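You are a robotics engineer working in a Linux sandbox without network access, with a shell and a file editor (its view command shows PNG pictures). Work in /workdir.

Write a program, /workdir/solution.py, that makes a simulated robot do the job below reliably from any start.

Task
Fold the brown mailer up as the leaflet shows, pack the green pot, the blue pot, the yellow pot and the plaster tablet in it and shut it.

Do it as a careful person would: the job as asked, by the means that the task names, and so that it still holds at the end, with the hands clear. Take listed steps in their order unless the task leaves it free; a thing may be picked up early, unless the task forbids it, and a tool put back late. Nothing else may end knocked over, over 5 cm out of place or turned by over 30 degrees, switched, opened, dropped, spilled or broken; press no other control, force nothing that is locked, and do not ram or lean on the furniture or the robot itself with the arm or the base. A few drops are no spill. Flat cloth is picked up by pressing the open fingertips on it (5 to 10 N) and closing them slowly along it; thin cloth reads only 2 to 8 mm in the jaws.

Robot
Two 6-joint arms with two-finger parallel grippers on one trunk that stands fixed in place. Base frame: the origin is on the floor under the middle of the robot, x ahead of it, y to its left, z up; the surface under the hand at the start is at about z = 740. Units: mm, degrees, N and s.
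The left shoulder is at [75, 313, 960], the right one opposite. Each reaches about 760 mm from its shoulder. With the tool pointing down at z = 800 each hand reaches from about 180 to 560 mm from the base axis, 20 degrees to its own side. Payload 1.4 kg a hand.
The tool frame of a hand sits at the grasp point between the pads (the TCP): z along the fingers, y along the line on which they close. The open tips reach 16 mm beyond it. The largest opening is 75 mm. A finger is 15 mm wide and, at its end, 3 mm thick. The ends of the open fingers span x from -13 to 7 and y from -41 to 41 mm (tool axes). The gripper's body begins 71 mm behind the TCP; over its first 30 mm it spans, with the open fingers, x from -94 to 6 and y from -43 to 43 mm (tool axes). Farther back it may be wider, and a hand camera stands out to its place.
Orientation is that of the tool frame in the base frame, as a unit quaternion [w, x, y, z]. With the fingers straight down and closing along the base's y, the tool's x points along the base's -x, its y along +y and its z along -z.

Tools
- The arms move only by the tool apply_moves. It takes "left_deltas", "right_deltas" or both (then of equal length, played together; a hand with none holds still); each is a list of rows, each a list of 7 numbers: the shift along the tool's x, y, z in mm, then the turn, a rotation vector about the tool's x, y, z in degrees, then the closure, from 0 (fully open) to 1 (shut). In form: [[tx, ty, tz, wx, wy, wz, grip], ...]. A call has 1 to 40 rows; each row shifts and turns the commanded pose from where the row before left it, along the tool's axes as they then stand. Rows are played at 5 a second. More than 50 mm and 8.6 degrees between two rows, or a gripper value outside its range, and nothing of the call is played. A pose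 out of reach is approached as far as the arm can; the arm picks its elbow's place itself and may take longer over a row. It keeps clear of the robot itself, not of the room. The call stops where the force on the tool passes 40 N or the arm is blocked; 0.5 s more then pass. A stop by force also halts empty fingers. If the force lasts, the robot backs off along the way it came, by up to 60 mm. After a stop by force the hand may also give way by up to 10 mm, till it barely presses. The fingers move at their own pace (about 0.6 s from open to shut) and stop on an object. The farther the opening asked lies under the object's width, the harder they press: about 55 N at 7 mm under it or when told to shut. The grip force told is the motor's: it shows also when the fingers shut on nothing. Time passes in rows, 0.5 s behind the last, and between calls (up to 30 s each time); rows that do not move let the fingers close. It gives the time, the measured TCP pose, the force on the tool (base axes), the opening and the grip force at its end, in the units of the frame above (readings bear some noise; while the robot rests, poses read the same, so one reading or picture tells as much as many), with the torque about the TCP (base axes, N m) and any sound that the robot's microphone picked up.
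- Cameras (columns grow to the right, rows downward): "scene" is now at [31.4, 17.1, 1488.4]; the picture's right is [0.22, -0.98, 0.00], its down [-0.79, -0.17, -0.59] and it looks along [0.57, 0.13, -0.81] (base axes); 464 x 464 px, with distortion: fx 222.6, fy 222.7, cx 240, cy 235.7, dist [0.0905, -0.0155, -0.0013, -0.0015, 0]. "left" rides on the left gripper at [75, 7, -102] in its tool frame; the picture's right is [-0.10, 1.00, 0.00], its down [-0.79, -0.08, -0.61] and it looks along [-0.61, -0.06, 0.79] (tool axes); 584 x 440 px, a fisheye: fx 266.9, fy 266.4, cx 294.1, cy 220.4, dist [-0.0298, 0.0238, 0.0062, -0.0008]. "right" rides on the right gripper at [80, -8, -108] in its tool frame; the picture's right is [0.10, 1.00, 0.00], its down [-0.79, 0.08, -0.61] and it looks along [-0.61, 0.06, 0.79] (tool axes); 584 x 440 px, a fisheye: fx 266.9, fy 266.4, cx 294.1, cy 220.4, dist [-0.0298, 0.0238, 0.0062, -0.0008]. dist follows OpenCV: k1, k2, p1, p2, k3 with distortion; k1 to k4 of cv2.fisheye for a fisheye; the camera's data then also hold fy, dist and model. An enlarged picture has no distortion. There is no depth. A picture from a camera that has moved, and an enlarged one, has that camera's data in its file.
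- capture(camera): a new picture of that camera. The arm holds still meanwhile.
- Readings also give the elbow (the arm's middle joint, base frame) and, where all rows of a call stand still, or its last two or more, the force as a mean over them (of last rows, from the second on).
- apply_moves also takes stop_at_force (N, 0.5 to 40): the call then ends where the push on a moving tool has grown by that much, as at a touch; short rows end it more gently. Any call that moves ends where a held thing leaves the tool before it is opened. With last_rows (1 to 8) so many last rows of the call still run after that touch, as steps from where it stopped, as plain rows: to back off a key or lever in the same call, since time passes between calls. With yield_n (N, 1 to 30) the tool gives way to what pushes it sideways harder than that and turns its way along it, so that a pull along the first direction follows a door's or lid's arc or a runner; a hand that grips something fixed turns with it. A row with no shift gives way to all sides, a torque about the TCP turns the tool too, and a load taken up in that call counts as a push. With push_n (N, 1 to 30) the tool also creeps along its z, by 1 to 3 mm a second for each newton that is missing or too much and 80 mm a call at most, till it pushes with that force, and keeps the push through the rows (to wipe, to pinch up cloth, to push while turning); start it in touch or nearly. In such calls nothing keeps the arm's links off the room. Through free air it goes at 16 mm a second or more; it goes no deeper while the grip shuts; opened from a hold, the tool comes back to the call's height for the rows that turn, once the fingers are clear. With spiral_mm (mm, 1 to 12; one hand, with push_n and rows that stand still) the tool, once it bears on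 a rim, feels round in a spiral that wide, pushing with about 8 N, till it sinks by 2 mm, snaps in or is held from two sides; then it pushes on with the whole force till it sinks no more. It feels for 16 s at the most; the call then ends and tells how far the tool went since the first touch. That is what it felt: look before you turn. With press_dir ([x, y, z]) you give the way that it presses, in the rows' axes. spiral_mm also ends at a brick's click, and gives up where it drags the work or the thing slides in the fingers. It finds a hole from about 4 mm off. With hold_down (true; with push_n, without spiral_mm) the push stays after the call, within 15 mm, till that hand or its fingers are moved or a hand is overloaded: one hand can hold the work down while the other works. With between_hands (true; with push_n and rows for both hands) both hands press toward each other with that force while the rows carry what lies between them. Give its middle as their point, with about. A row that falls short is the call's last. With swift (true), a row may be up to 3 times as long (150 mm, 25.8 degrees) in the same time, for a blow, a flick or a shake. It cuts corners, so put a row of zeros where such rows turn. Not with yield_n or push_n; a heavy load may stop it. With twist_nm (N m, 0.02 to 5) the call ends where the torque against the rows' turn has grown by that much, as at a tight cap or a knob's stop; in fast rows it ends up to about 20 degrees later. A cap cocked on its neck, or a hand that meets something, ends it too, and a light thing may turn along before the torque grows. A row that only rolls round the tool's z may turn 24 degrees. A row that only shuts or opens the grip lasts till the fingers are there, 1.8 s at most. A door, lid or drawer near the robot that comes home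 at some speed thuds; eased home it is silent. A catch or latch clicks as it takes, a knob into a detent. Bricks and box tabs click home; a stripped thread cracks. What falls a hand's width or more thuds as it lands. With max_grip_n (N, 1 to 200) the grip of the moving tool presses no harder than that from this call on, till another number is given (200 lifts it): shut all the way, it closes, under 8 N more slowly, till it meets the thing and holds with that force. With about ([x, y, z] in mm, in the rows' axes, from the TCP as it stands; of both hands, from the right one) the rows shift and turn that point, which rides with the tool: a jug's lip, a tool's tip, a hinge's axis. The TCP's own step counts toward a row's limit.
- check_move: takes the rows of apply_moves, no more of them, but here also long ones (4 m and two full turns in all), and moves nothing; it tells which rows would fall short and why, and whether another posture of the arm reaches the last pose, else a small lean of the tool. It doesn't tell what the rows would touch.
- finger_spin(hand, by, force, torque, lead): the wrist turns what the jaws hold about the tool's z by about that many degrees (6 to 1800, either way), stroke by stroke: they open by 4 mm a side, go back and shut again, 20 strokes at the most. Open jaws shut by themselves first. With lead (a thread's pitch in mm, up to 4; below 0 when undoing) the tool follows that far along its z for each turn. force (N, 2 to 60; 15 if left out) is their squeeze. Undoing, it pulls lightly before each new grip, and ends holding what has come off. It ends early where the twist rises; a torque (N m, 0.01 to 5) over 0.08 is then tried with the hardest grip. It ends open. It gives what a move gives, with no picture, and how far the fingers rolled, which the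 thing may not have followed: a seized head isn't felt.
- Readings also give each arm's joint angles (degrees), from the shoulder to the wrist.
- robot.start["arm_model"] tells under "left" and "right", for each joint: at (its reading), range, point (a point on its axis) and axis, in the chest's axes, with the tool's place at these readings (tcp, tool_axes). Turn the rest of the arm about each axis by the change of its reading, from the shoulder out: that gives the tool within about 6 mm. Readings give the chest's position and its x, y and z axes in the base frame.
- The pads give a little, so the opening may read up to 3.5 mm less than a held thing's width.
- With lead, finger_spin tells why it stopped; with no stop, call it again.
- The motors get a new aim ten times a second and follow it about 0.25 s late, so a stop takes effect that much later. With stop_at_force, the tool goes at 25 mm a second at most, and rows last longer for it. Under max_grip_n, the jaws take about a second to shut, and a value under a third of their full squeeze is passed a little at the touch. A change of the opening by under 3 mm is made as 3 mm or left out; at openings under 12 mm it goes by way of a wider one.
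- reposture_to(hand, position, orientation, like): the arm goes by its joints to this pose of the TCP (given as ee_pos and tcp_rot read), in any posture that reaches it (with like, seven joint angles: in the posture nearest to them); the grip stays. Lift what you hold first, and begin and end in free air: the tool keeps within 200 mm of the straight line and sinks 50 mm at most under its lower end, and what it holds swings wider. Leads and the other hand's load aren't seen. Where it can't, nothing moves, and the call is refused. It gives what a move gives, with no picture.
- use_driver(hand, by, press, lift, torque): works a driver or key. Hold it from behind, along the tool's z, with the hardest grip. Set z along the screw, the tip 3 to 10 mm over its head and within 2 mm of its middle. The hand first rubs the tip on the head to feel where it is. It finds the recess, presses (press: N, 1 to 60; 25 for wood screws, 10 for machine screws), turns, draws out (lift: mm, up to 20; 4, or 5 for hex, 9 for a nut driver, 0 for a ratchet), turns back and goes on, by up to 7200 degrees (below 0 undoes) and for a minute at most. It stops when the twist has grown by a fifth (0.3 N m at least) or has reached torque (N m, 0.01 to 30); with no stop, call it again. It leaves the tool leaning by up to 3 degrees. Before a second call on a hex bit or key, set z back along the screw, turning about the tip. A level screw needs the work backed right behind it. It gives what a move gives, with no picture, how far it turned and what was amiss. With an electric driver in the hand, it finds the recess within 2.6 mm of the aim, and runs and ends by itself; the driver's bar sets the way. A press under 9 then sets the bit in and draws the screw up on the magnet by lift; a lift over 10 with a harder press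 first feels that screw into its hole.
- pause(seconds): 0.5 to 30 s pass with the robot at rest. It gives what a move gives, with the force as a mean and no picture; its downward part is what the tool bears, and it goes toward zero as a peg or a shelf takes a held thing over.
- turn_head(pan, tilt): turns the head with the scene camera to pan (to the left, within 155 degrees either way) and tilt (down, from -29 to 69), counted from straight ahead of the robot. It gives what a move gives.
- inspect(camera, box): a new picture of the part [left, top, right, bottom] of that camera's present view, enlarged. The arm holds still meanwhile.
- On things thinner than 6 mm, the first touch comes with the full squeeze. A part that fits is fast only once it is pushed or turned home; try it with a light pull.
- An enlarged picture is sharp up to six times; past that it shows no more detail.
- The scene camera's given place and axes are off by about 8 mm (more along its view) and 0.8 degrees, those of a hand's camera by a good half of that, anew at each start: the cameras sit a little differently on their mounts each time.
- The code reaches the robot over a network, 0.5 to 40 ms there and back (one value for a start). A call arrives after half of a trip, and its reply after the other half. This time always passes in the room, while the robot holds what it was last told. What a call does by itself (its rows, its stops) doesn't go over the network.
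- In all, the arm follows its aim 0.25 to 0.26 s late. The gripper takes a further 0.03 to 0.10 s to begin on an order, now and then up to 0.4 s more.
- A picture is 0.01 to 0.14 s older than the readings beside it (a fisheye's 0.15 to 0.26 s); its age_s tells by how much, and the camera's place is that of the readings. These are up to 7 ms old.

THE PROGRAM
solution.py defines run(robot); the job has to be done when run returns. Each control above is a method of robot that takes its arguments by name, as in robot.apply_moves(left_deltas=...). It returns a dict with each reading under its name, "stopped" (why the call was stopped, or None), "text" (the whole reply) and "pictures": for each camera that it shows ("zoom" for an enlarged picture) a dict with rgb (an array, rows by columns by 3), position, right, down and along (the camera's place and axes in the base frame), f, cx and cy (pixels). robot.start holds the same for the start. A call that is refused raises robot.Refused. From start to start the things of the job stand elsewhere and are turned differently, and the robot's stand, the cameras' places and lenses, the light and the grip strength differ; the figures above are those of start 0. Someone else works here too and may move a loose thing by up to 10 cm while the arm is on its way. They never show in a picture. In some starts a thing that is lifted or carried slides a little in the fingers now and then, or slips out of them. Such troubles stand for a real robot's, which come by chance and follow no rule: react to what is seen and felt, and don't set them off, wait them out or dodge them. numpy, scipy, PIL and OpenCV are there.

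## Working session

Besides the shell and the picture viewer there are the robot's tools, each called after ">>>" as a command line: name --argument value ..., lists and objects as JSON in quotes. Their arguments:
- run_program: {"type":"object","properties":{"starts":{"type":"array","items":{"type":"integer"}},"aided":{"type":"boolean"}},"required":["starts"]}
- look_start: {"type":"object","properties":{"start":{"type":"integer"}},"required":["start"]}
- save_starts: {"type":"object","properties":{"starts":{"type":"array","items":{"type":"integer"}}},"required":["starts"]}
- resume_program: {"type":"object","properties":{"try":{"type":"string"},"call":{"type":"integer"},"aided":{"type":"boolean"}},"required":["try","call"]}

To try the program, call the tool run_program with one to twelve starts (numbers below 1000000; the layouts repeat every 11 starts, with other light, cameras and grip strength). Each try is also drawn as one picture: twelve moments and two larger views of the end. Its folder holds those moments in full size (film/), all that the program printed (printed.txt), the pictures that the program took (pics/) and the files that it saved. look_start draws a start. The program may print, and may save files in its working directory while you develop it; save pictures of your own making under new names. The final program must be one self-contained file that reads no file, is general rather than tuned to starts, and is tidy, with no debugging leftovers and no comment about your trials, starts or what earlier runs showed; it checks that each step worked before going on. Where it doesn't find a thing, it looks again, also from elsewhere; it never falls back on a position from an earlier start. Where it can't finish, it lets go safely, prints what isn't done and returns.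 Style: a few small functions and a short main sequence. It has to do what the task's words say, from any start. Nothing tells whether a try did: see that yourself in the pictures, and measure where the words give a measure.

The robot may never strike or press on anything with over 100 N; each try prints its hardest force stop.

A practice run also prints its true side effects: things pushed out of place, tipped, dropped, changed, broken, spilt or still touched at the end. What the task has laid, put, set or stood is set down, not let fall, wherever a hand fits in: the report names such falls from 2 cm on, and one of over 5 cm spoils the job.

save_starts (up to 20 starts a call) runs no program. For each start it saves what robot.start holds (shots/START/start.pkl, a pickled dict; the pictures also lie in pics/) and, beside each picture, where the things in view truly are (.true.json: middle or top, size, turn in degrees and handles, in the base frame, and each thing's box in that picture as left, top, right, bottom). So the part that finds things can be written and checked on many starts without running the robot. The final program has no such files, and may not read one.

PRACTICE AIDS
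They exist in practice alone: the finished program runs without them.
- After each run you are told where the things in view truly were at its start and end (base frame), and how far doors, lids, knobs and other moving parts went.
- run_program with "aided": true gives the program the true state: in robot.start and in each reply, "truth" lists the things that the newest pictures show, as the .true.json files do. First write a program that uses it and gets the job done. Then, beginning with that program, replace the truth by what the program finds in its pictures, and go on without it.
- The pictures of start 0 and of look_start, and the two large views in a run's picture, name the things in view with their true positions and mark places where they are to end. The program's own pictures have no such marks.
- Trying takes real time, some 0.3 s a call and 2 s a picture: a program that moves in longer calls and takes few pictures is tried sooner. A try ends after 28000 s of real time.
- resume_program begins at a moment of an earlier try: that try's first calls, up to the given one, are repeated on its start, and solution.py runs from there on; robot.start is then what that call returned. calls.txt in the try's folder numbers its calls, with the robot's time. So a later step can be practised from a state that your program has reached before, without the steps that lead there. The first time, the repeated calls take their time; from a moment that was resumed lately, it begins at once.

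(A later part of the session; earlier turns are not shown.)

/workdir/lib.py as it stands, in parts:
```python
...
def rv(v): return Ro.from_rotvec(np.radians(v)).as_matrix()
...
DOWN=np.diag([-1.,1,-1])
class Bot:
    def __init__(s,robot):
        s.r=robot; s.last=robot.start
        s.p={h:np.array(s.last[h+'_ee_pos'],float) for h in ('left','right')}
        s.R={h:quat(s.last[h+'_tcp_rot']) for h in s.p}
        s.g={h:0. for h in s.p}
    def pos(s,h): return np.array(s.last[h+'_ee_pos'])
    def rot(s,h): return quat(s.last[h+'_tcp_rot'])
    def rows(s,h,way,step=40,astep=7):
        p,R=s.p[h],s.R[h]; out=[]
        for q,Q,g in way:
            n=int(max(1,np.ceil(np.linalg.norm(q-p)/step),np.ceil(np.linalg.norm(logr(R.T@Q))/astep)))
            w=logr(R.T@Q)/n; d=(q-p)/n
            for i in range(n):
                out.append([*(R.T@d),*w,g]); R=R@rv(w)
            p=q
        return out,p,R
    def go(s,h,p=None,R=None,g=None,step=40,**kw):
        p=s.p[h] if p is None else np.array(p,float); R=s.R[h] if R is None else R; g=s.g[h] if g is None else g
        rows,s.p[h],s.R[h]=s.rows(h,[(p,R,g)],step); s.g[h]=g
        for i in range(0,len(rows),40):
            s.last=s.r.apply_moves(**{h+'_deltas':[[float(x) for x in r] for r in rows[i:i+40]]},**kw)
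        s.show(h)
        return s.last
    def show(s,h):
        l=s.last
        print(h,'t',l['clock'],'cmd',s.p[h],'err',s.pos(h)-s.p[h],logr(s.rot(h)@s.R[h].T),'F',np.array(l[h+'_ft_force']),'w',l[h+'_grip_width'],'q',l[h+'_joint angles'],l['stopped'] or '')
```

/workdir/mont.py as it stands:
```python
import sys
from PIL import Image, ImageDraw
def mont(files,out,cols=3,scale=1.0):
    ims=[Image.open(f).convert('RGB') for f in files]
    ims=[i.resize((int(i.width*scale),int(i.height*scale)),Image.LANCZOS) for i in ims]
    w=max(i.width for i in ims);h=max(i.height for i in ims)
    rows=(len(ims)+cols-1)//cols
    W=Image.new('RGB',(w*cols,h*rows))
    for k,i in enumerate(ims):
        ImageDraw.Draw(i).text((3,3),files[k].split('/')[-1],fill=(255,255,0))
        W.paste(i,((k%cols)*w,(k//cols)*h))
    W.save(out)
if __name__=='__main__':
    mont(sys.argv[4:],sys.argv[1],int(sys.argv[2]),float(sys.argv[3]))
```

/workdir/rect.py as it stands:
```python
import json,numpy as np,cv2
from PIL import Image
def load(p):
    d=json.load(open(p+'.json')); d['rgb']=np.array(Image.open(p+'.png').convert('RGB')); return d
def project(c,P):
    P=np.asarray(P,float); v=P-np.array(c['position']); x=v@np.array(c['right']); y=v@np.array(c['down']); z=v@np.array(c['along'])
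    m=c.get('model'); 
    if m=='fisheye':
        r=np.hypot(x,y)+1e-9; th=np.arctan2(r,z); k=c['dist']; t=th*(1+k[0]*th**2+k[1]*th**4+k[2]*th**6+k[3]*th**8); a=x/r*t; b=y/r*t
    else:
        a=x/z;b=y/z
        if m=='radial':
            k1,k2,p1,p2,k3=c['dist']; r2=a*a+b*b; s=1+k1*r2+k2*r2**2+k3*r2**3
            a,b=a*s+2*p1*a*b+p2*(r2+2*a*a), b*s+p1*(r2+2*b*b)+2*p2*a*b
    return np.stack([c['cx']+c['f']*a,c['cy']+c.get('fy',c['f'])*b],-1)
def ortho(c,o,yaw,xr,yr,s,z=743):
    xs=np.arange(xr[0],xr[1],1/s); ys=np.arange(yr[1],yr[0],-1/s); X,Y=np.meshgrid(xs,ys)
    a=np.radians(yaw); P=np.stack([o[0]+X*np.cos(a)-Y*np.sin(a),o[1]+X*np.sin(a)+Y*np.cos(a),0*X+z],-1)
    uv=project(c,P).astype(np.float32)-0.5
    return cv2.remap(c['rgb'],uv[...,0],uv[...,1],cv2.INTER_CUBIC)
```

```bash
cd /workdir; head -5 runs/004_start0/printed.txt; ls runs/004_start0/pics; python3 mont.py m.png 3 1 runs/004_start0/pics/0[1-9]*.png runs/004_start0/pics/00[1-9]*.png 2>/dev/null || python3 mont.py m.png 3 1 runs/004_start0/pics/00[1-9]*.png
```

```text
/workdir/runs/004_start0
right t 2.8 cmd [380. -60. 860.] err [ 0.  -0.6  2.9] [ 0.5 -0.2 -0. ] F [-9.2 -6.5 -1.5] w 75.0 q [33.2, 39.7, 0.0, 77.7, 62.1, 89.6, 33.2] 
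clock: 2.8
left_ee_pos: [297.7, 556.1, 953.1]
left_tcp_rot: [0.001, -0.002, 1.0, 0.009]
000_left.json
000_left.png
000_right.json
000_right.png
000_scene.json
000_scene.png
016_scene.json
016_scene.png
017_left.json
017_left.png
018_right.json
018_right.pngTraceback (most recent call last):
  File "/workdir/mont.py", line 14, in <module>
    mont(sys.argv[4:],sys.argv[1],int(sys.argv[2]),float(sys.argv[3]))
    ~~~~^^^^^^^^^^^^^^^^^^^^^^^^^^^^^^^^^^^^^^^^^^^^^^^^^^^^^^^^^^^^^^
  File "/workdir/mont.py", line 4, in mont
    ims=[Image.open(f).convert('RGB') for f in files]
         ~~~~~~~~~~^^^
    fp = builtins.open(filename, "rb")
FileNotFoundError: [Errno 2] No such file or directory: 'runs/004_start0/pics/00[1-9]*.png'
```

View /workdir/m.png

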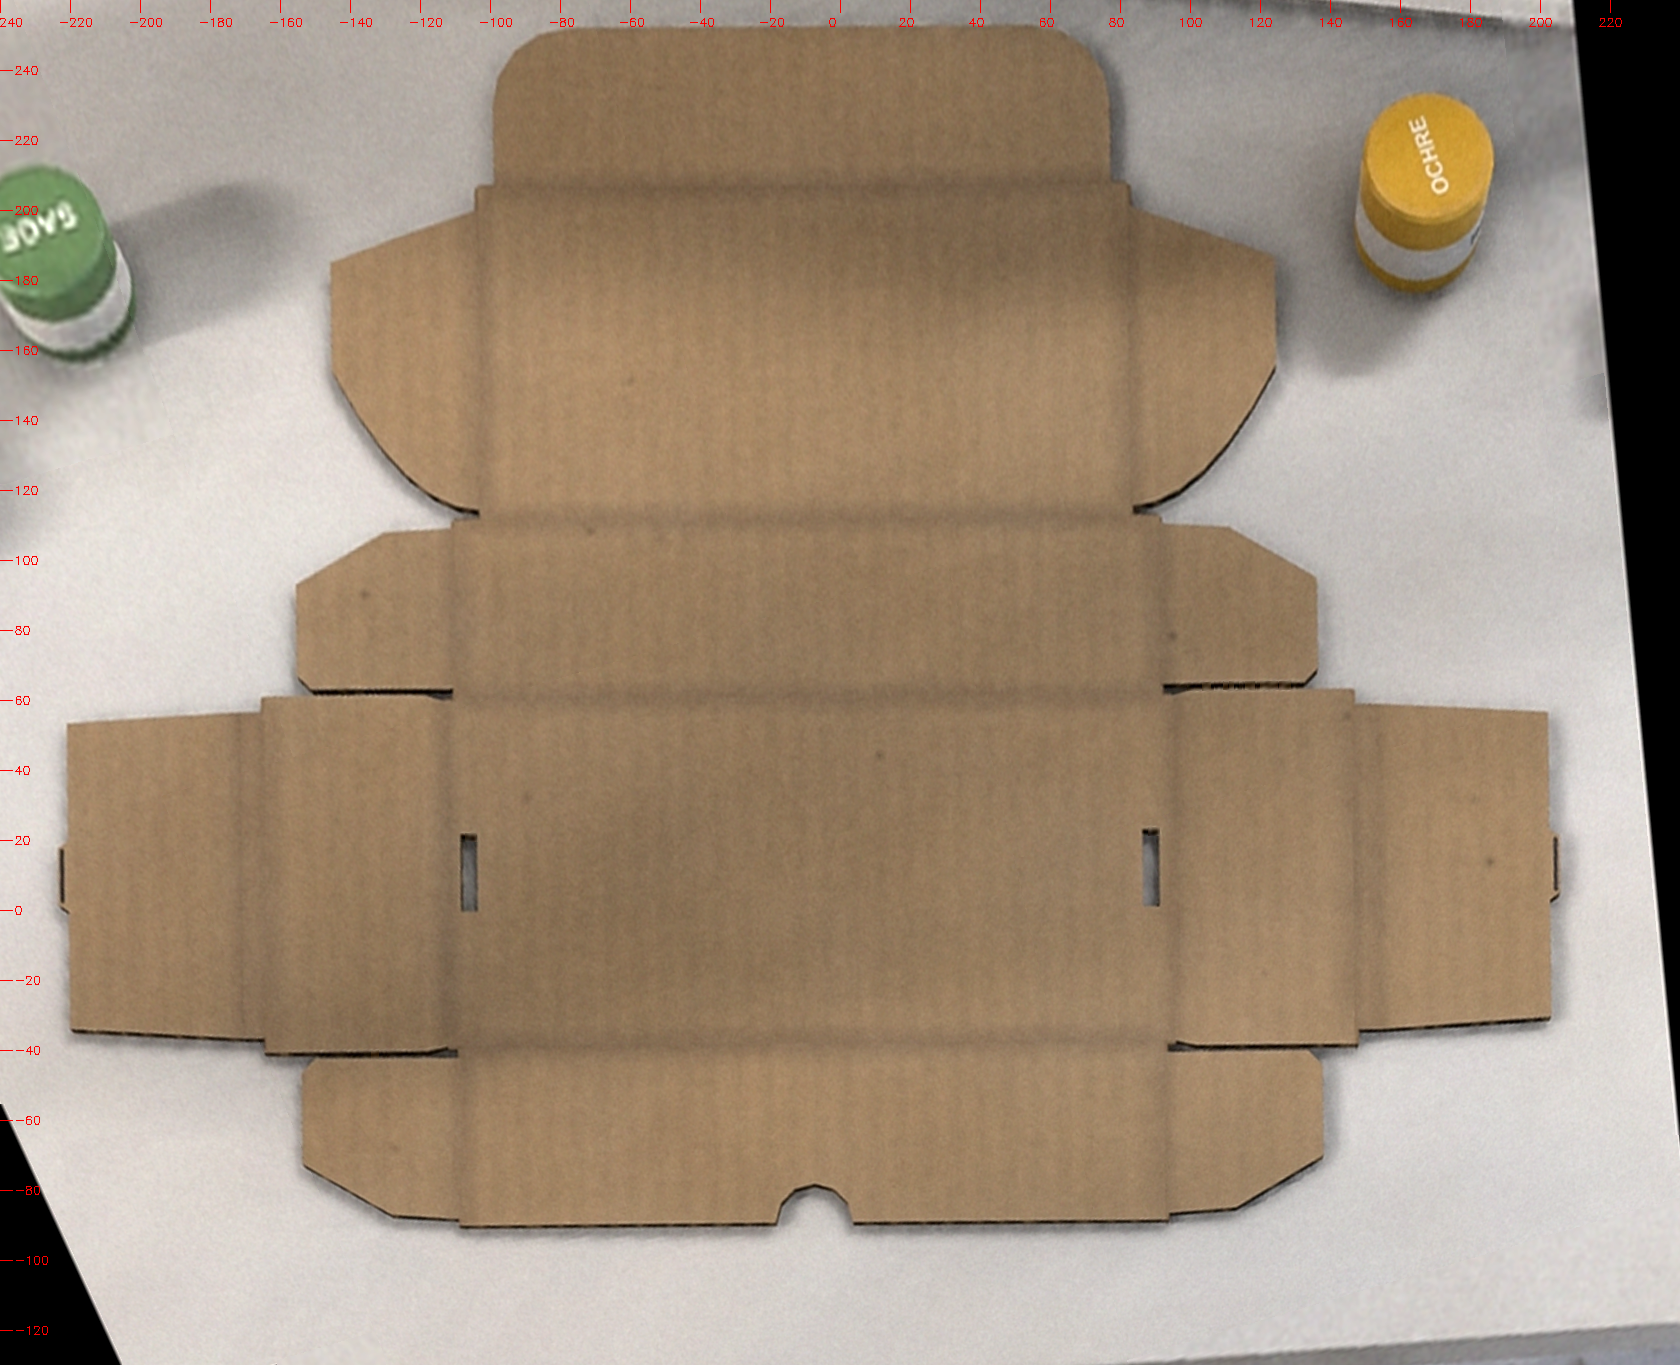

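```bash
cd /workdir; python3 mont.py m.png 3 1 runs/004_start0/pics/01*.png
```

```text
(no output)
```

View /workdir/m.png

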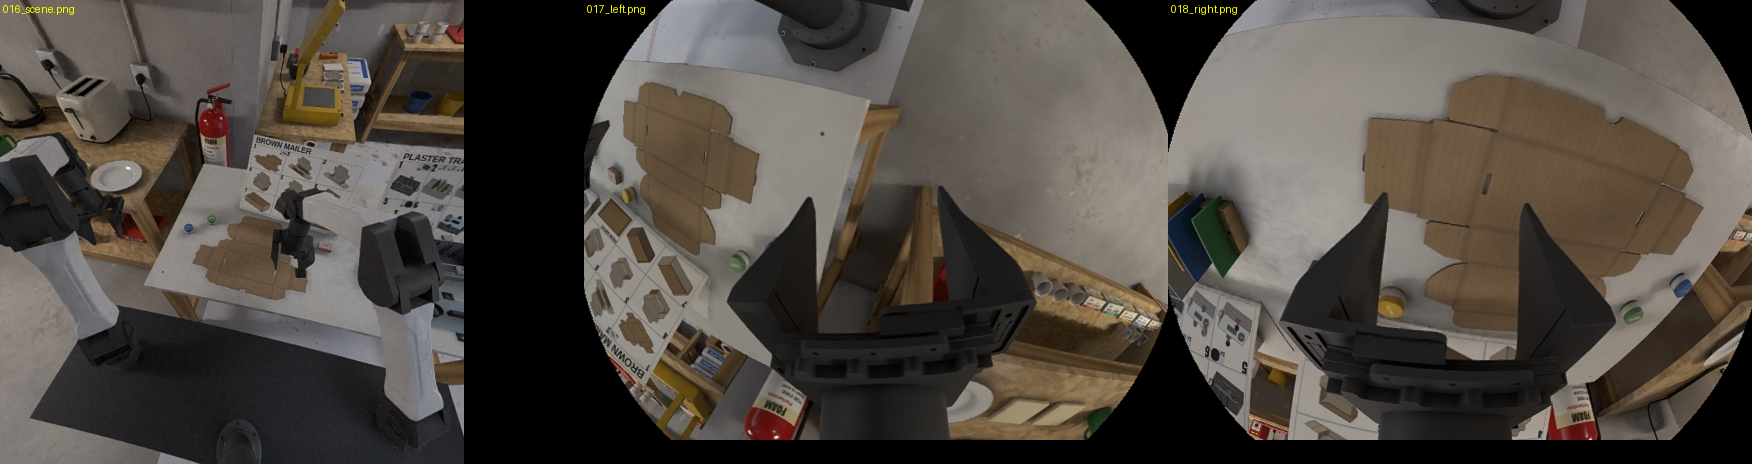

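```bash
cd /workdir; cat > kin.py <<'EOF'
import numpy as np,pickle
from scipy.spatial.transform import Rotation as Ro
J=[0,1,3,4,5,6]
def rot(a,t):
    K=np.array([[0,-a[2],a[1]],[a[2],0,-a[0]],[-a[1],a[0],0]]); return np.eye(3)+np.sin(t)*K+(1-np.cos(t))*K@K
class Kin:
    def __init__(s,start,h):
        m=start['arm_model'][h]; c=np.array(start['chest position'])
        s.q0=np.array(m['at'])[J]; s.pt=np.array(m['point'])[J]+c; s.ax=np.array(m['axis'])[J]; s.ax/=np.linalg.norm(s.ax,axis=1)[:,None]
        s.lim=np.array(m['range'])[J]; s.tcp=np.array(m['tcp'])+c; s.R0=Ro.from_matrix(np.array(m['tool_axes']).T).as_matrix()
    def fk(s,q):
        R=np.eye(3);t=np.zeros(3);pts=[];axs=[]
        for i in range(6):
            pts.append(R@s.pt[i]+t); axs.append(R@s.ax[i])
            Q=rot(s.ax[i],np.radians(q[i]-s.q0[i])); t=t+R@(s.pt[i]-Q@s.pt[i]); R=R@Q
        return R@s.tcp+t,R@s.R0,np.array(pts),np.array(axs)
    def jac(s,q):
        p,R,pts,axs=s.fk(q); return np.vstack([np.cross(axs,p-pts).T,axs.T])
    def ik(s,p,R,q=None,n=60):
        q=np.array([20,35,80,50,90,0.]) if q is None else np.array(q,float)
        for i in range(n):
            a,A,pts,axs=s.fk(q); e=np.r_[p-a,200*Ro.from_matrix(R@A.T).as_rotvec()]
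            if np.linalg.norm(e)<0.05: break
            Jm=np.vstack([np.cross(axs,a-pts).T,200*axs.T])
            d=np.degrees(np.linalg.solve(Jm.T@Jm+25*np.eye(6),Jm.T@e)); q=q+d*min(1,20/np.abs(d).max())
            q[:5]=np.clip(q[:5],s.lim[:5,0],s.lim[:5,1])
        q[5]=(q[5]+180)%360-180
        return q,np.linalg.norm(e),np.minimum(q-s.lim[:,0],s.lim[:,1]-q).min()
EOF
python3 -c "
from kin import *; from lib import *
st=pickle.load(open('shots/0/start.pkl','rb'))
for h in ('left','right'):
    k=Kin(st,h); p,R,pts,axs=k.fk([0,0,90,90,90,0]); print(h,p,R.round(2),pts,axs,sep='\n')
k=Kin(st,'right'); print(k.fk([33.2, 39.7, 77.7, 62.1, 89.6, 33.2])[0], k.fk([33.2, 41.5, 77.4, 62.2, 89.6, 33.2])[0])
k=Kin(st,'left')
for p,R in [([380,200,880],rv([-45,0,0])@rv([0,0,90])@DOWN),([380,200,880],rv([-45,0,0])@rv([0,0,-90])@DOWN),([380,130,860],rv([-53,0,0])@rv([0,0,-90])@DOWN)]: print(k.ik(np.array(p),R),R.round(2))
"
```

```text
left
[ 280.9  300.  1043.5]
[[-1.  0. -0.]
 [ 0.  1. -0.]
 [ 0. -0. -1.]]
[[  59.8  300.   918.9]
 [  79.8  300.   959.8]
 [  79.8  300.  1223.8]
 [ 324.8  299.9 1283.7]
 [ 364.3  300.  1209.7]
 [ 324.9  300.  1174.4]]
[[ 0.  0. -1.]
 [ 0.  1.  0.]
 [ 0.  1. -0.]
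 [ 0.  1. -0.]
 [ 1. -0. -0.]
 [-0.  0.  1.]]
right
[ 280.7 -300.  1043.5]
[[-1. -0. -0.]
 [-0.  1.  0.]
 [ 0.  0. -1.]]
[[  59.8 -300.   918.9]
 [  79.8 -300.   959.8]
 [  79.8 -300.  1223.8]
 [ 324.8 -300.  1283.7]
 [ 364.4 -300.  1209.7]
 [ 324.8 -299.9 1174.4]]
[[ 0.  0.  1.]
 [-0.  1.  0.]
 [-0.  1. -0.]
 [-0.  1. -0.]
 [-1. -0.  0.]
 [-0.  0. -1.]]
[379.8 -60.4 863. ] [378.  -61.5 852.2]
(array([ -8.6,  26.3, 115.8,  46.4,  45.7,  77.9]), np.float64(3.973648352397675e-05), np.float64(40.13206536647732)) [[-0.  -1.   0. ]
 [-0.7  0.  -0.7]
 [ 0.7 -0.  -0.7]]
(array([  2.4,  15.6, 114.3,  47.6,  45.1, -86.6]), np.float64(0.007913055047208028), np.float64(31.418548199662794)) [[-0.   1.   0. ]
 [ 0.7  0.  -0.7]
 [-0.7 -0.  -0.7]]
(array([ 11.2,  17.9, 120.8,  26.9,  38.4, -71.7]), np.float64(0.0008058945510737699), np.float64(36.43828131453946)) [[-0.   1.   0. ]
 [ 0.6  0.  -0.8]
 [-0.8 -0.  -0.6]]
```

```bash
cd /workdir; cat >> lib.py <<'EOF'
def unit(v): v=np.array(v,float); return v/np.linalg.norm(v)
def tool(z,x):
    z=unit(z); x=np.array(x,float); x=unit(x-z*(x@z)); return np.array([x,np.cross(z,x),z]).T
from rect import project
def zoom(b,cam,P,half,robot=None):
    c=b.r.capture(camera=cam)['pictures'][cam]
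    u=project(c,P); r=b.r.inspect(camera=cam,box=[float(u[0]-half),float(u[1]-half*c['rgb'].shape[0]/c['rgb'].shape[1]),float(u[0]+half),float(u[1]+half*c['rgb'].shape[0]/c['rgb'].shape[1])]); return r
def angles(r):
    return {t['name'][13:].replace('left ','L').replace('right ','R').replace(' wall',''):t['now'] for t in r.get('truth',[]) if 'now' in t and t['name'].startswith('brown')}
EOF
cat > solution.py <<'EOF'
import sys,os; sys.path.insert(0,'/workdir')
from lib import *
def run(robot):
    b=Bot(robot)
    b.go('right',[380,-60,830],DOWN,g=1)
    b.go('left',[380,260,860],tool([0,-1,-.3],[0,0,1]))
    b.go('left',[400,230,800],tool([0,-1,-.1],[0,0,1]))
    zoom(b,'left',[400,-60,920],110)
    b.go('right',R=rv([0,0,90])@DOWN)
    zoom(b,'left',[400,-60,920],110)
    b.go('right',g=0)
    zoom(b,'left',[400,-60,920],110)
    b.go('right',R=DOWN,g=1)
    b.go('right',[380,-60,775])
    for z in range(770,730,-4):
        r=b.go('right',[380,-60,z])
        if r['stopped']: break
    zoom(b,'left',[380,-60,770],50)
    for y in (-63,-66,-69,-72,-76,-80,-85): b.go('right',[380,y,z+8])
    b.go('right',[380,-85,800])
    r=b.go('right',[380,-85,740],stop_at_force=5); print(r['text'])
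    b.go('right')
    print(robot.check_move(right_deltas=[[0,0,0,0,0,0,1]])['text'])
EOF
```

```text
(no output)
```

>>> run_program --starts '[0]'

```text
start 0: the program crashed; ended at 5 s after 5 calls; force stops 0; side effects: none; picture: runs/005_start0/film.png
truly, at the start (base frame, mm): brown mailer middle [416.0, 61.0, 741.0], turned -94.0 degrees; green pot middle [593.0, 257.0, 754.0], turned 108.0 degrees; brown mailer inside top [420.0, 60.0, 743.0], turned -94.0 degrees; blue pot middle [528.0, 335.0, 754.0], turned 101.0 degrees; yellow pot middle [586.0, -125.0, 754.0], turned 15.0 degrees; plaster tablet middle [559.0, -211.0, 750.0], turned -95.0 degrees; tall blue weir middle [500.0, -400.0, 784.0], turned -90.0 degrees; middle yellow weir middle [500.0, -440.0, 779.0], turned -90.0 degrees; trap lid middle [388.0, -595.0, 753.0], turned -90.0 degrees; low green weir middle [500.0, -360.0, 774.0], turned -90.0 degrees; trap tank middle [570.0, -609.0, 792.0], turned -90.0 degrees; brown mailer left inner wall middle [428.0, 246.0, 741.0], turned to 0.0 degrees (shut 90.0, open 0.0); brown mailer right inner wall middle [404.0, -125.0, 741.0], turned to 0.0 degrees (shut 90.0, open 0.0); brown mailer left wall top middle [426.0, 218.0, 741.0], turned to 0.0 degrees (shut 90.0, open 0.0); plate middle [680.0, 690.0, 831.0], turned 90.0 degrees; brown mailer left front ear middle [351.0, 186.0, 741.0], turned to -0.0 degrees (shut 90.0, open 0.0)
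truly, at the end (base frame, mm): brown mailer middle [416.0, 61.0, 741.0], turned -94.0 degrees; green pot middle [593.0, 257.0, 754.0], turned 108.0 degrees; brown mailer inside top [420.0, 60.0, 743.0], turned -94.0 degrees; blue pot middle [528.0, 335.0, 754.0], turned 101.0 degrees; yellow pot middle [586.0, -125.0, 754.0], turned 15.0 degrees; plaster tablet middle [559.0, -211.0, 750.0], turned -95.0 degrees; brown mailer right outer wall middle [407.0, -68.0, 741.0], turned to -0.0 degrees (shut 90.0, open 0.0); brown mailer right wall top middle [406.0, -97.0, 741.0], turned to 0.0 degrees (shut 90.0, open 0.0); brown mailer right front ear middle [335.0, -55.0, 741.0], turned to -0.0 degrees (shut 90.0, open 0.0); brown mailer right inner wall middle [404.0, -125.0, 741.0], turned to 0.0 degrees (shut 90.0, open 0.0); brown mailer right back ear middle [481.0, -65.0, 741.0], turned to 0.0 degrees (shut 90.0, open 0.0); brown mailer front wall middle [342.0, 66.0, 741.0], turned to 0.0 degrees (shut 90.0, open 0.0); brown mailer back wall middle [490.0, 56.0, 741.0], turned to -0.0 degrees (shut 90.0, open 0.0); brown mailer right lid wing middle [556.0, -59.0, 741.0], turned to 0.0 degrees (shut 90.0, open 0.0); brown mailer lid middle [563.0, 51.0, 741.0], turned to -0.0 degrees (shut 90.0, open 0.0); brown mailer left front ear middle [351.0, 186.0, 741.0], turned to -0.0 degrees (shut 90.0, open 0.0)
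truly, parts that move: brown mailer left inner wall turns from 90 (shut) to 0 (open) degrees: 0 at the start, 0 to 0 on the way, 0 at the end; brown mailer right inner wall turns from 90 (shut) to 0 (open) degrees: 0 at the start, 0 to 0 on the way, 0 at the end; brown mailer left wall top turns from 90 (shut) to 0 (open) degrees: 0 at the start, 0 to 0 on the way, 0 at the end; brown mailer left front ear turns from 90 (shut) to 0 (open) degrees: -0 at the start, -0 to -0 on the way, -0 at the end; brown mailer right outer wall turns from 90 (shut) to 0 (open) degrees: -0 at the start, -0 to -0 on the way, -0 at the end; brown mailer right wall top turns from 90 (shut) to 0 (open) degrees: 0 at the start, 0 to 0 on the way, 0 at the end; brown mailer right front ear turns from 90 (shut) to 0 (open) degrees: -0 at the start, -0 to -0 on the way, -0 at the end; brown mailer right back ear turns from 90 (shut) to 0 (open) degrees: 0 at the start, 0 to 0 on the way, 0 at the end
right t 2.8 cmd [380. -60. 830.] err [-0.5 -1.3  3.7] [ 0.5  0.  -0. ] F [-8.6 -6.2 -0.5] w 0.0 q [33.1, 41.7, 0.0, 81.3, 56.8, 89.6, 33.1] 
left t 4.1 cmd [380. 260. 860.] err [-66.3 229.   73. ] [ 45.5 -43.5 -59.5] F [-4.1 -2.6 -1.1] w 75.0 q [-36.4, 35.1, 0.0, 73.9, 87.0, 85.6, -19.4] 
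left t 4.8 cmd [400. 230. 800.] err [-79.1 255.2 121.9] [ 53.3 -49.1 -56.2] F [-1.5 -0.2 -0.4] w 75.0 q [-35.3, 37.9, 0.0, 72.5, 87.2, 85.4, -18.5] 
Traceback (most recent call last):
  File "solution.py", line 8, in run
    zoom(b,'left',[400,-60,920],110)
    ~~~~^^^^^^^^^^^^^^^^^^^^^^^^^^^^
  File "/workdir/lib.py", line 41, in zoom
    u=project(c,P); r=b.r.inspect(camera=cam,box=[float(u[0]-half),float(u[1]-half*c['rgb'].shape[0]/c['rgb'].shape[1]),float(u[0]+half),float(u[1]+half*c['rgb'].shape[0]/c['rgb'].shape[1])]); return r
                      ~~~~~~~~~~~^^^^^^^^^^^^^^^^^^^^^^^^^^^^^^^^^^^^^^^^^^^^^^^^^^^^^^^^^^^^^^^^^^^^^^^^^^^^^^^^^^^^^^^^^^^^^^^^^^^^^^^^^^^^^^^^^^^^^^^^^^^^^^^^^^^^^^^^^^^^^^^^^^^^^^^^^^^^^^
Refused: -141.872783526347 is not a number from 0 to 584
```

```bash
cd /workdir; python3 - <<'EOF'
s=open('lib.py').read()
s=s.replace("        s.g={h:0. for h in s.p}\n","""        s.g={h:0. for h in s.p}
        from kin import Kin
        st=pickle.load(open('/workdir/shots/0/start.pkl','rb')); s.k={h:Kin(st,h) for h in s.p}
    def q(s,h): return np.array(s.last[h+'_joint angles'])[[0,1,3,4,5,6]]
    def goj(s,h,p,R,g=None,**kw):
        g=s.g[h] if g is None else g; k=s.k[h]
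        q0=k.ik(s.p[h],s.R[h],s.q(h))[0]; q1,e,m=k.ik(np.array(p,float),R,q0)
        assert e<1 and m>0,(q1,e,m)
        n=int(np.abs(q1-q0).max()/5)+1
        way=[(*k.fk(q0+(q1-q0)*i/n)[:2],g) for i in range(1,n)]+[(np.array(p,float),R,g)]
        return s.path(h,way,astep=8.5,**kw)
    def path(s,h,way,step=40,astep=7,**kw):
        rows,s.p[h],s.R[h]=s.rows(h,way,step,astep); s.g[h]=way[-1][2]
        for i in range(0,len(rows),40):
            s.last=s.r.apply_moves(**{h+'_deltas':[[float(x) for x in r] for r in rows[i:i+40]]},**kw)
        s.show(h)
        return s.last
""")
s=s.replace("""u=project(c,P); r=b.r.inspect""","""u=np.clip(project(c,P),half,np.array(c['rgb'].shape[1::-1])-half); r=b.r.inspect""")
open('lib.py','w').write(s)
s=open('solution.py').read()
s=s.replace("b.go('left',[380,260,860],tool([0,-1,-.3],[0,0,1]))","b.goj('left',[420,260,900],tool([0.3,-1,-.5],[0,0,1]))").replace("b.go('left',[400,230,800],tool([0,-1,-.1],[0,0,1]))","b.goj('left',[400,150,830],tool([0.1,-1,-.15],[0,0,1]))")
open('solution.py','w').write(s)
EOF
python3 -c "
from kin import *; from lib import *
st=pickle.load(open('shots/0/start.pkl','rb'));k=Kin(st,'left')
print(k.ik(np.array([420,260,900]),tool([0.3,-1,-.5],[0,0,1])),k.ik(np.array([400,150,830]),tool([0.1,-1,-.15],[0,0,1])))"
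```

```text
(array([-21.4,  33.4, 114.3,  41.9,  26. ,  79.3]), np.float64(0.001159380902412799), np.float64(23.985737338454122)) (array([ -3.6,  51.9, 123.8,  -9.7,   8.8, 104.2]), np.float64(0.043619355661764836), np.float64(6.759256827617204))
```

>>> run_program --starts '[0]'

```text
start 0: the program ran to its end; ended at 37 s after 36 calls; force stops 0; side effects: post box right side is still touched; picture: runs/006_start0/film.png
truly, at the start (base frame, mm): brown mailer middle [416.0, 61.0, 741.0], turned -94.0 degrees; green pot middle [593.0, 257.0, 754.0], turned 108.0 degrees; brown mailer inside top [420.0, 60.0, 743.0], turned -94.0 degrees; blue pot middle [528.0, 335.0, 754.0], turned 101.0 degrees; yellow pot middle [586.0, -125.0, 754.0], turned 15.0 degrees; plaster tablet middle [559.0, -211.0, 750.0], turned -95.0 degrees; tall blue weir middle [500.0, -400.0, 784.0], turned -90.0 degrees; middle yellow weir middle [500.0, -440.0, 779.0], turned -90.0 degrees; trap lid middle [388.0, -595.0, 753.0], turned -90.0 degrees; low green weir middle [500.0, -360.0, 774.0], turned -90.0 degrees; trap tank middle [570.0, -609.0, 792.0], turned -90.0 degrees; brown mailer left inner wall middle [428.0, 246.0, 741.0], turned to 0.0 degrees (shut 90.0, open 0.0); brown mailer right inner wall middle [404.0, -125.0, 741.0], turned to 0.0 degrees (shut 90.0, open 0.0); brown mailer left wall top middle [426.0, 218.0, 741.0], turned to 0.0 degrees (shut 90.0, open 0.0); plate middle [680.0, 690.0, 831.0], turned 90.0 degrees; brown mailer left front ear middle [351.0, 186.0, 741.0], turned to -0.0 degrees (shut 90.0, open 0.0)
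truly, at the end (base frame, mm): brown mailer middle [416.0, 58.0, 742.0], turned -93.0 degrees; green pot middle [593.0, 257.0, 754.0], turned 108.0 degrees; brown mailer inside top [420.0, 58.0, 743.0], turned -93.0 degrees; blue pot middle [528.0, 335.0, 754.0], turned 101.0 degrees; yellow pot middle [586.0, -125.0, 754.0], turned 15.0 degrees; plaster tablet middle [559.0, -211.0, 750.0], turned -95.0 degrees; brown mailer right wall top middle [406.0, -99.0, 741.0], turned to 0.1 degrees (shut 90.0, open 0.0); brown mailer right outer wall middle [408.0, -70.0, 741.0], turned to -0.0 degrees (shut 90.0, open 0.0); brown mailer right inner wall middle [404.0, -127.0, 742.0], turned to -0.0 degrees (shut 90.0, open 0.0); brown mailer right front ear middle [335.0, -58.0, 742.0], turned to 0.0 degrees (shut 90.0, open 0.0); brown mailer left outer wall middle [423.0, 187.0, 742.0], turned to 0.0 degrees (shut 90.0, open 0.0); brown mailer right back ear middle [481.0, -67.0, 742.0], turned to 0.0 degrees (shut 90.0, open 0.0); brown mailer left front ear middle [350.0, 183.0, 742.0], turned to -0.0 degrees (shut 90.0, open 0.0); brown mailer left wall top middle [425.0, 216.0, 742.0], turned to -0.0 degrees (shut 90.0, open 0.0); brown mailer left inner wall middle [427.0, 244.0, 742.0], turned to -0.0 degrees (shut 90.0, open 0.0); brown mailer left back ear middle [496.0, 175.0, 742.0], turned to 0.0 degrees (shut 90.0, open 0.0)
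truly, parts that move: brown mailer left inner wall turns from 90 (shut) to 0 (open) degrees: 0 at the start, 0 to 0 on the way, -0 at the end; brown mailer right inner wall turns from 90 (shut) to 0 (open) degrees: 0 at the start, 0 to 0 on the way, -0 at the end; brown mailer left wall top turns from 90 (shut) to 0 (open) degrees: 0 at the start, 0 to 0 on the way, -0 at the end; brown mailer left front ear turns from 90 (shut) to 0 (open) degrees: -0 at the start, -0 to -0 on the way, -0 at the end; brown mailer right outer wall turns from 90 (shut) to 0 (open) degrees: -0 at the start, -0 to -0 on the way, -0 at the end; brown mailer right wall top turns from 90 (shut) to 0 (open) degrees: 0 at the start, 0 to 0.1 on the way, 0.1 at the end; brown mailer right front ear turns from 90 (shut) to 0 (open) degrees: -0 at the start, -0 to -0 on the way, 0 at the end; brown mailer right back ear turns from 90 (shut) to 0 (open) degrees: 0 at the start, 0 to 0 on the way, 0 at the end
[ 2.5  6.5 16.2] [ 0.8 -0.5  0.6] F [-1.7  0.5  5.7] w 0.0 q [33.5, 49.7, 0.0, 85.6, 43.8, 89.6, 33.0] 
right t 28.8 cmd [380. -66. 742.] err [ 2.8  9.  16.4] [ 1.3 -0.3  0.2] F [3.1 3.5 6.6] w 0.0 q [33.2, 49.7, 0.0, 85.7, 43.7, 89.1, 33.0] 
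right t 29.5 cmd [380. -69. 742.] err [ 2.9 11.6 16.3] [ 1.8 -0.3  0.2] F [3.4 4.1 6.1] w 0.0 q [33.0, 49.4, 0.0, 86.2, 43.1, 88.7, 32.8] 
right t 30.3 cmd [380. -72. 742.] err [ 2.9 14.1 16. ] [ 2.3 -0.3  0.2] F [3.3 4.2 6.7] w 0.0 q [32.8, 49.2, 0.0, 86.6, 42.7, 88.2, 32.6] 
right t 31.0 cmd [380. -76. 742.] err [ 3.1 17.5 16.2] [ 3.1 -0.3  0.2] F [2.8 5.9 6. ] w 0.0 q [32.4, 48.8, 0.0, 87.5, 41.8, 87.6, 32.3] 
right t 31.8 cmd [380. -80. 742.] err [ 3.1 21.  16.2] [ 3.7 -0.3  0.2] F [2.5 6.2 5.6] w 0.0 q [32.2, 48.4, 0.0, 88.2, 41.1, 87.1, 32.1] 
right t 32.5 cmd [380. -85. 742.] err [ 3.3 24.5 16.2] [ 4.5 -0.3  0.2] F [1.3 4.6 6.3] w 0.0 q [31.7, 48.0, 0.0, 89.1, 40.2, 86.4, 31.6] 
right t 33.4 cmd [380. -85. 800.] err [-6.8 -0.2 -7. ] [-0.1  1.7 -0.2] F [-0.7 -0.1 -4.1] w 0.0 q [30.7, 43.3, 0.0, 88.9, 49.3, 89.2, 30.9] 
right t 36.3 cmd [380. -85. 740.] err [ 1.4  5.6 19.2] [ 1.1 -0.1  0. ] F [-0.6  0.3  0.1] w 0.0 q [30.8, 47.3, 0.0, 90.1, 42.0, 89.2, 30.8] stopped in row 2 (right hand): the force on the tool changed by as much as was asked; the commanded pose now lies on the row's line, as far along as the tool got
clock: 36.3
left_ee_pos: [401.5, 150.7, 830.9]
left_tcp_rot: [0.432, 0.563, -0.512, 0.484]
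left_ft_force: [-0.9, 0.3, 0.1]
left_wrist_torque: [0.03, -0.04, 0.04]
left_grip_width: 75.0
left_finger_force: 0.0
left_joint angles: [-3.7, 51.5, 0.0, 123.8, -9.3, 9.4, 103.7]
left_elbow: [286.0, 315.2, 1124.9]
right_ee_pos: [381.4, -79.4, 759.2]
right_tcp_rot: [0.001, 0.0, 1.0, 0.01]
right_ft_force: [-0.6, 0.3, 0.1]
right_wrist_torque: [0.06, -0.07, -0.03]
right_grip_width: 0.0
right_finger_force: 42.1
right_joint angles: [30.8, 47.3, 0.0, 90.1, 42.0, 89.2, 30.8]
right_elbow: [243.9, -190.0, 1138.9]
right joints allow a turn about the tool's z of: [80.0, -150.0]
chest position: [-0.2, 0.0, 959.8]
chest axes: [[1.0, 0.0, 0.0], [0.0, 1.0, 0.0], [0.0, 0.0, 1.0]]
head pan, tilt: [12.5, 54.0]
stopped in row 2 (right hand): the force on the tool changed by as much as was asked; the commanded pose now lies on the row's line, as far along as the tool got
right t 37.0 cmd [380. -85. 740.] err [ 1.5  5.7 19.1] [ 1.1 -0.1  0. ] F [-0.3 -0.4  0.9] w 0.0 q [30.8, 47.3, 0.0, 90.1, 42.0, 89.2, 30.8] 
every row is in reach
```

```bash
cd /workdir; head -21 runs/006_start0/printed.txt | cut -c1-110; python3 mont.py m.png 2 1.2 runs/006_start0/pics/*zoom.png
```

```text
right t 2.8 cmd [380. -60. 830.] err [-0.6 -1.2  3. ] [ 0.5  0.  -0. ] F [-7.4 -5.1 -0.7] w 0.0 q [33.1, 41.7,
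left t 8.3 cmd [420. 260. 900.] err [0.4 2.2 2.1] [ 1.  -0.5  0. ] F [1.1 2.6 0.5] w 75.0 q [-21.6, 32.7, 0.0,
left t 11.2 cmd [400. 150. 830.] err [2.7 0.8 1.5] [ 0.7 -0.7  0.2] F [ 1.5  2.2 -0.5] w 75.0 q [-3.7, 51.4, 0
right t 14.3 cmd [380. -60. 830.] err [-0.6 -2.1 -4.6] [-0.3  0.6 -0.8] F [ 6.   5.9 -0.3] w 0.0 q [41.3, 41.4
right t 15.8 cmd [380. -60. 830.] err [-1.5 -2.1 -4.7] [-0.4  0.7 -0.6] F [ 3.1  2.7 -1. ] w 74.8 q [41.4, 41.
right t 19.0 cmd [380. -60. 830.] err [-3.1  0.2 -5.6] [-0.5  0.9  0.7] F [ 0.8  1.9 -1.1] w 0.0 q [33.7, 43.5
right t 19.9 cmd [380. -60. 775.] err [1.5 3.2 6.2] [ 0.6 -0.8  0.7] F [-0.2 -0.5  1.9] w 0.0 q [33.7, 46.9, 0
right t 20.6 cmd [380. -60. 770.] err [1.4 3.1 6.3] [ 0.5 -0.7  0.7] F [0.3 0.3 0.9] w 0.0 q [33.7, 47.5, 0.0,
right t 21.4 cmd [380. -60. 766.] err [1.7 3.3 6.5] [ 0.5 -0.7  0.7] F [0.  1.  1.2] w 0.0 q [33.7, 47.9, 0.0,
right t 22.1 cmd [380. -60. 762.] err [1.8 3.6 7. ] [ 0.5 -0.7  0.7] F [0.3 0.7 2.9] w 0.0 q [33.7, 48.4, 0.0,
right t 22.8 cmd [380. -60. 758.] err [2.1 3.7 6.8] [ 0.5 -0.7  0.6] F [-0.6 -0.1  1.6] w 0.0 q [33.7, 48.9, 0
right t 23.6 cmd [380. -60. 754.] err [2.5 3.9 6.3] [ 0.5 -0.7  0.6] F [-0.2 -0.4  3.1] w 0.0 q [33.7, 49.5, 0
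right t 24.3 cmd [380. -60. 750.] err [2.5 3.6 9. ] [ 0.5 -0.7  0.6] F [-1.6 -0.7  2.5] w 0.0 q [33.7, 49.6, 0
right t 25.1 cmd [380. -60. 746.] err [ 2.6  3.7 12.9] [ 0.6 -0.8  0.6] F [1.6 2.2 5. ] w 0.0 q [33.7, 49.6, 0
right t 25.8 cmd [380. -60. 742.] err [ 2.4  3.8 16.5] [ 0.6 -0.7  0.6] F [-2.3 -1.5  6.1] w 0.0 q [33.7, 49.7
right t 26.5 cmd [380. -60. 738.] err [ 2.3  3.9 19.9] [ 0.6 -0.7  0.6] F [-2.6 -1.7  8.5] w 0.0 q [33.7, 49.7
right t 27.3 cmd [380. -60. 734.] err [ 2.2  4.  23.8] [ 0.6 -0.7  0.6] F [-1.6 -0.3  9.4] w 0.0 q [33.7, 49.7
right t 28.1 cmd [380. -63. 742.] err [ 2.5  6.5 16.2] [ 0.8 -0.5  0.6] F [-1.7  0.5  5.7] w 0.0 q [33.5, 49.7
right t 28.8 cmd [380. -66. 742.] err [ 2.8  9.  16.4] [ 1.3 -0.3  0.2] F [3.1 3.5 6.6] w 0.0 q [33.2, 49.7, 0
right t 29.5 cmd [380. -69. 742.] err [ 2.9 11.6 16.3] [ 1.8 -0.3  0.2] F [3.4 4.1 6.1] w 0.0 q [33.0, 49.4, 0
right t 30.3 cmd [380. -72. 742.] err [ 2.9 14.1 16. ] [ 2.3 -0.3  0.2] F [3.3 4.2 6.7] w 0.0 q [32.8, 49.2, 0
```

View /workdir/m.png

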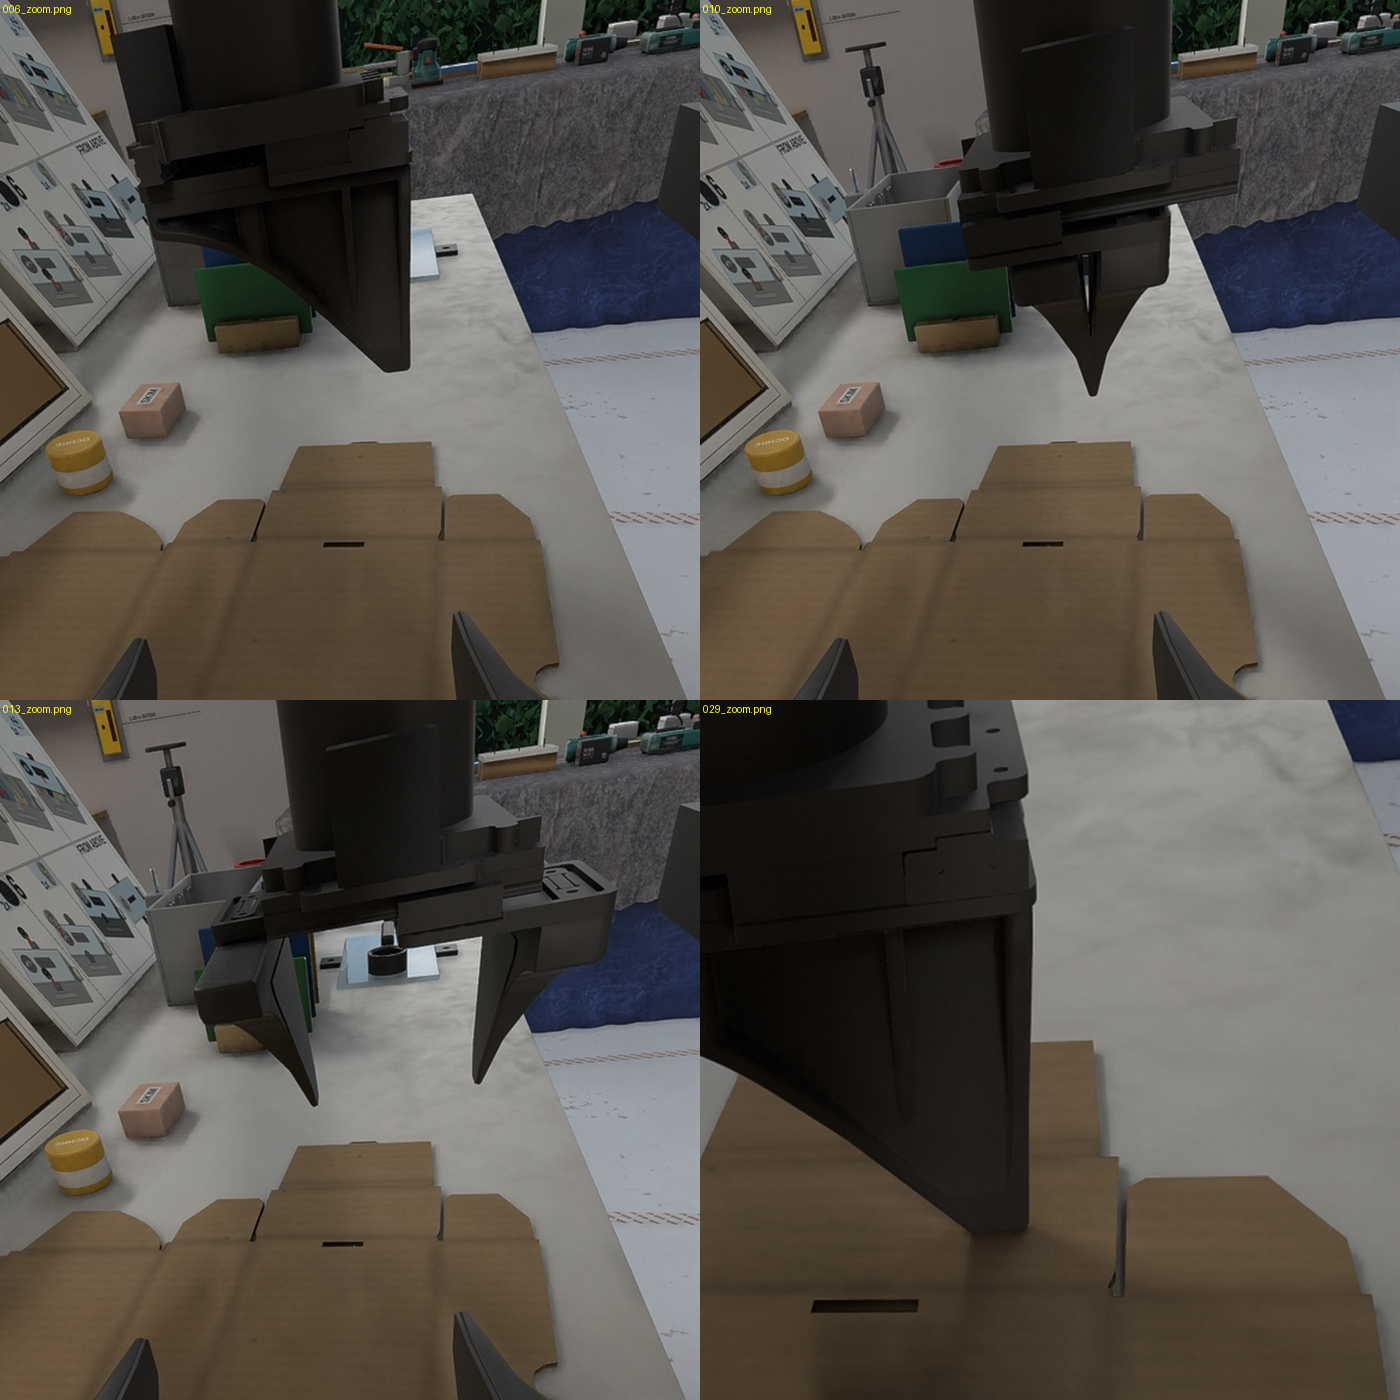

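```bash
cd /workdir
cat >> lib.py <<'EOF'
class Frame:
    def __init__(s,x,y,yaw): s.o=np.array([x,y,740.]); s.R=rv([0,0,yaw])
    def __call__(s,*p): return s.o+s.R@np.array(p,float).ravel()
    def tool(s,z,x): return s.R@tool(z,x)
    def inv(s,p): return s.R.T@(p-s.o)
def truthframe(r):
    t=[t for t in r['truth'] if t['name']=='brown mailer'][0]; return Frame(*t['centre'][:2],t['yaw'])
EOF
cat > solution.py <<'EOF'
import sys,os; sys.path.insert(0,'/workdir')
from lib import *
def run(robot):
    b=Bot(robot); b.show=lambda h:None
    M=truthframe(robot.start)
    RL=M.tool([.4,.1,-1],[0,1,0]); 
    b.goj('left',M(-60,10,80),RL,g=1); b.go('left',M(-60,10,3-28)-RL[:,2]*16)
    R=M.tool([0,1,-1],[-1,0,0]); sgn=-np.sign(R[2,1]); tip=R@[1,sgn*38.5,16]
    def T(*p,**k):
        r=b.go('right',M(*p)-tip,R,**k)
        print(np.array(p),'tip',M.inv(b.pos('right')+b.rot('right')@R.T@tip),'F',M.R.T@r['right_ft_force'],'L',M.inv(b.pos('left')),angles(r).get('front'),r['stopped'] or '')
    b.goj('right',M(55,-120,50)-tip,R)
    T(55,-118,10);T(55,-118,-8)
    for v in (-108,-98,-90,-82): T(55,v,-8)
    robot.inspect(camera='right',box=[150,100,400,288])
    for a in range(0,131,10):
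        T(55,-49-33*np.cos(np.radians(a)),33*np.sin(np.radians(a)))
        if a in(20,60,130): print(angles(robot.capture(camera='right')))
    T(55,-70,60);T(55,-120,80)
    print(angles(robot.capture(camera='right')))
    robot.pause(seconds=5)
    print(angles(robot.capture(camera='right')))
EOF
```

```text
(no output)
```

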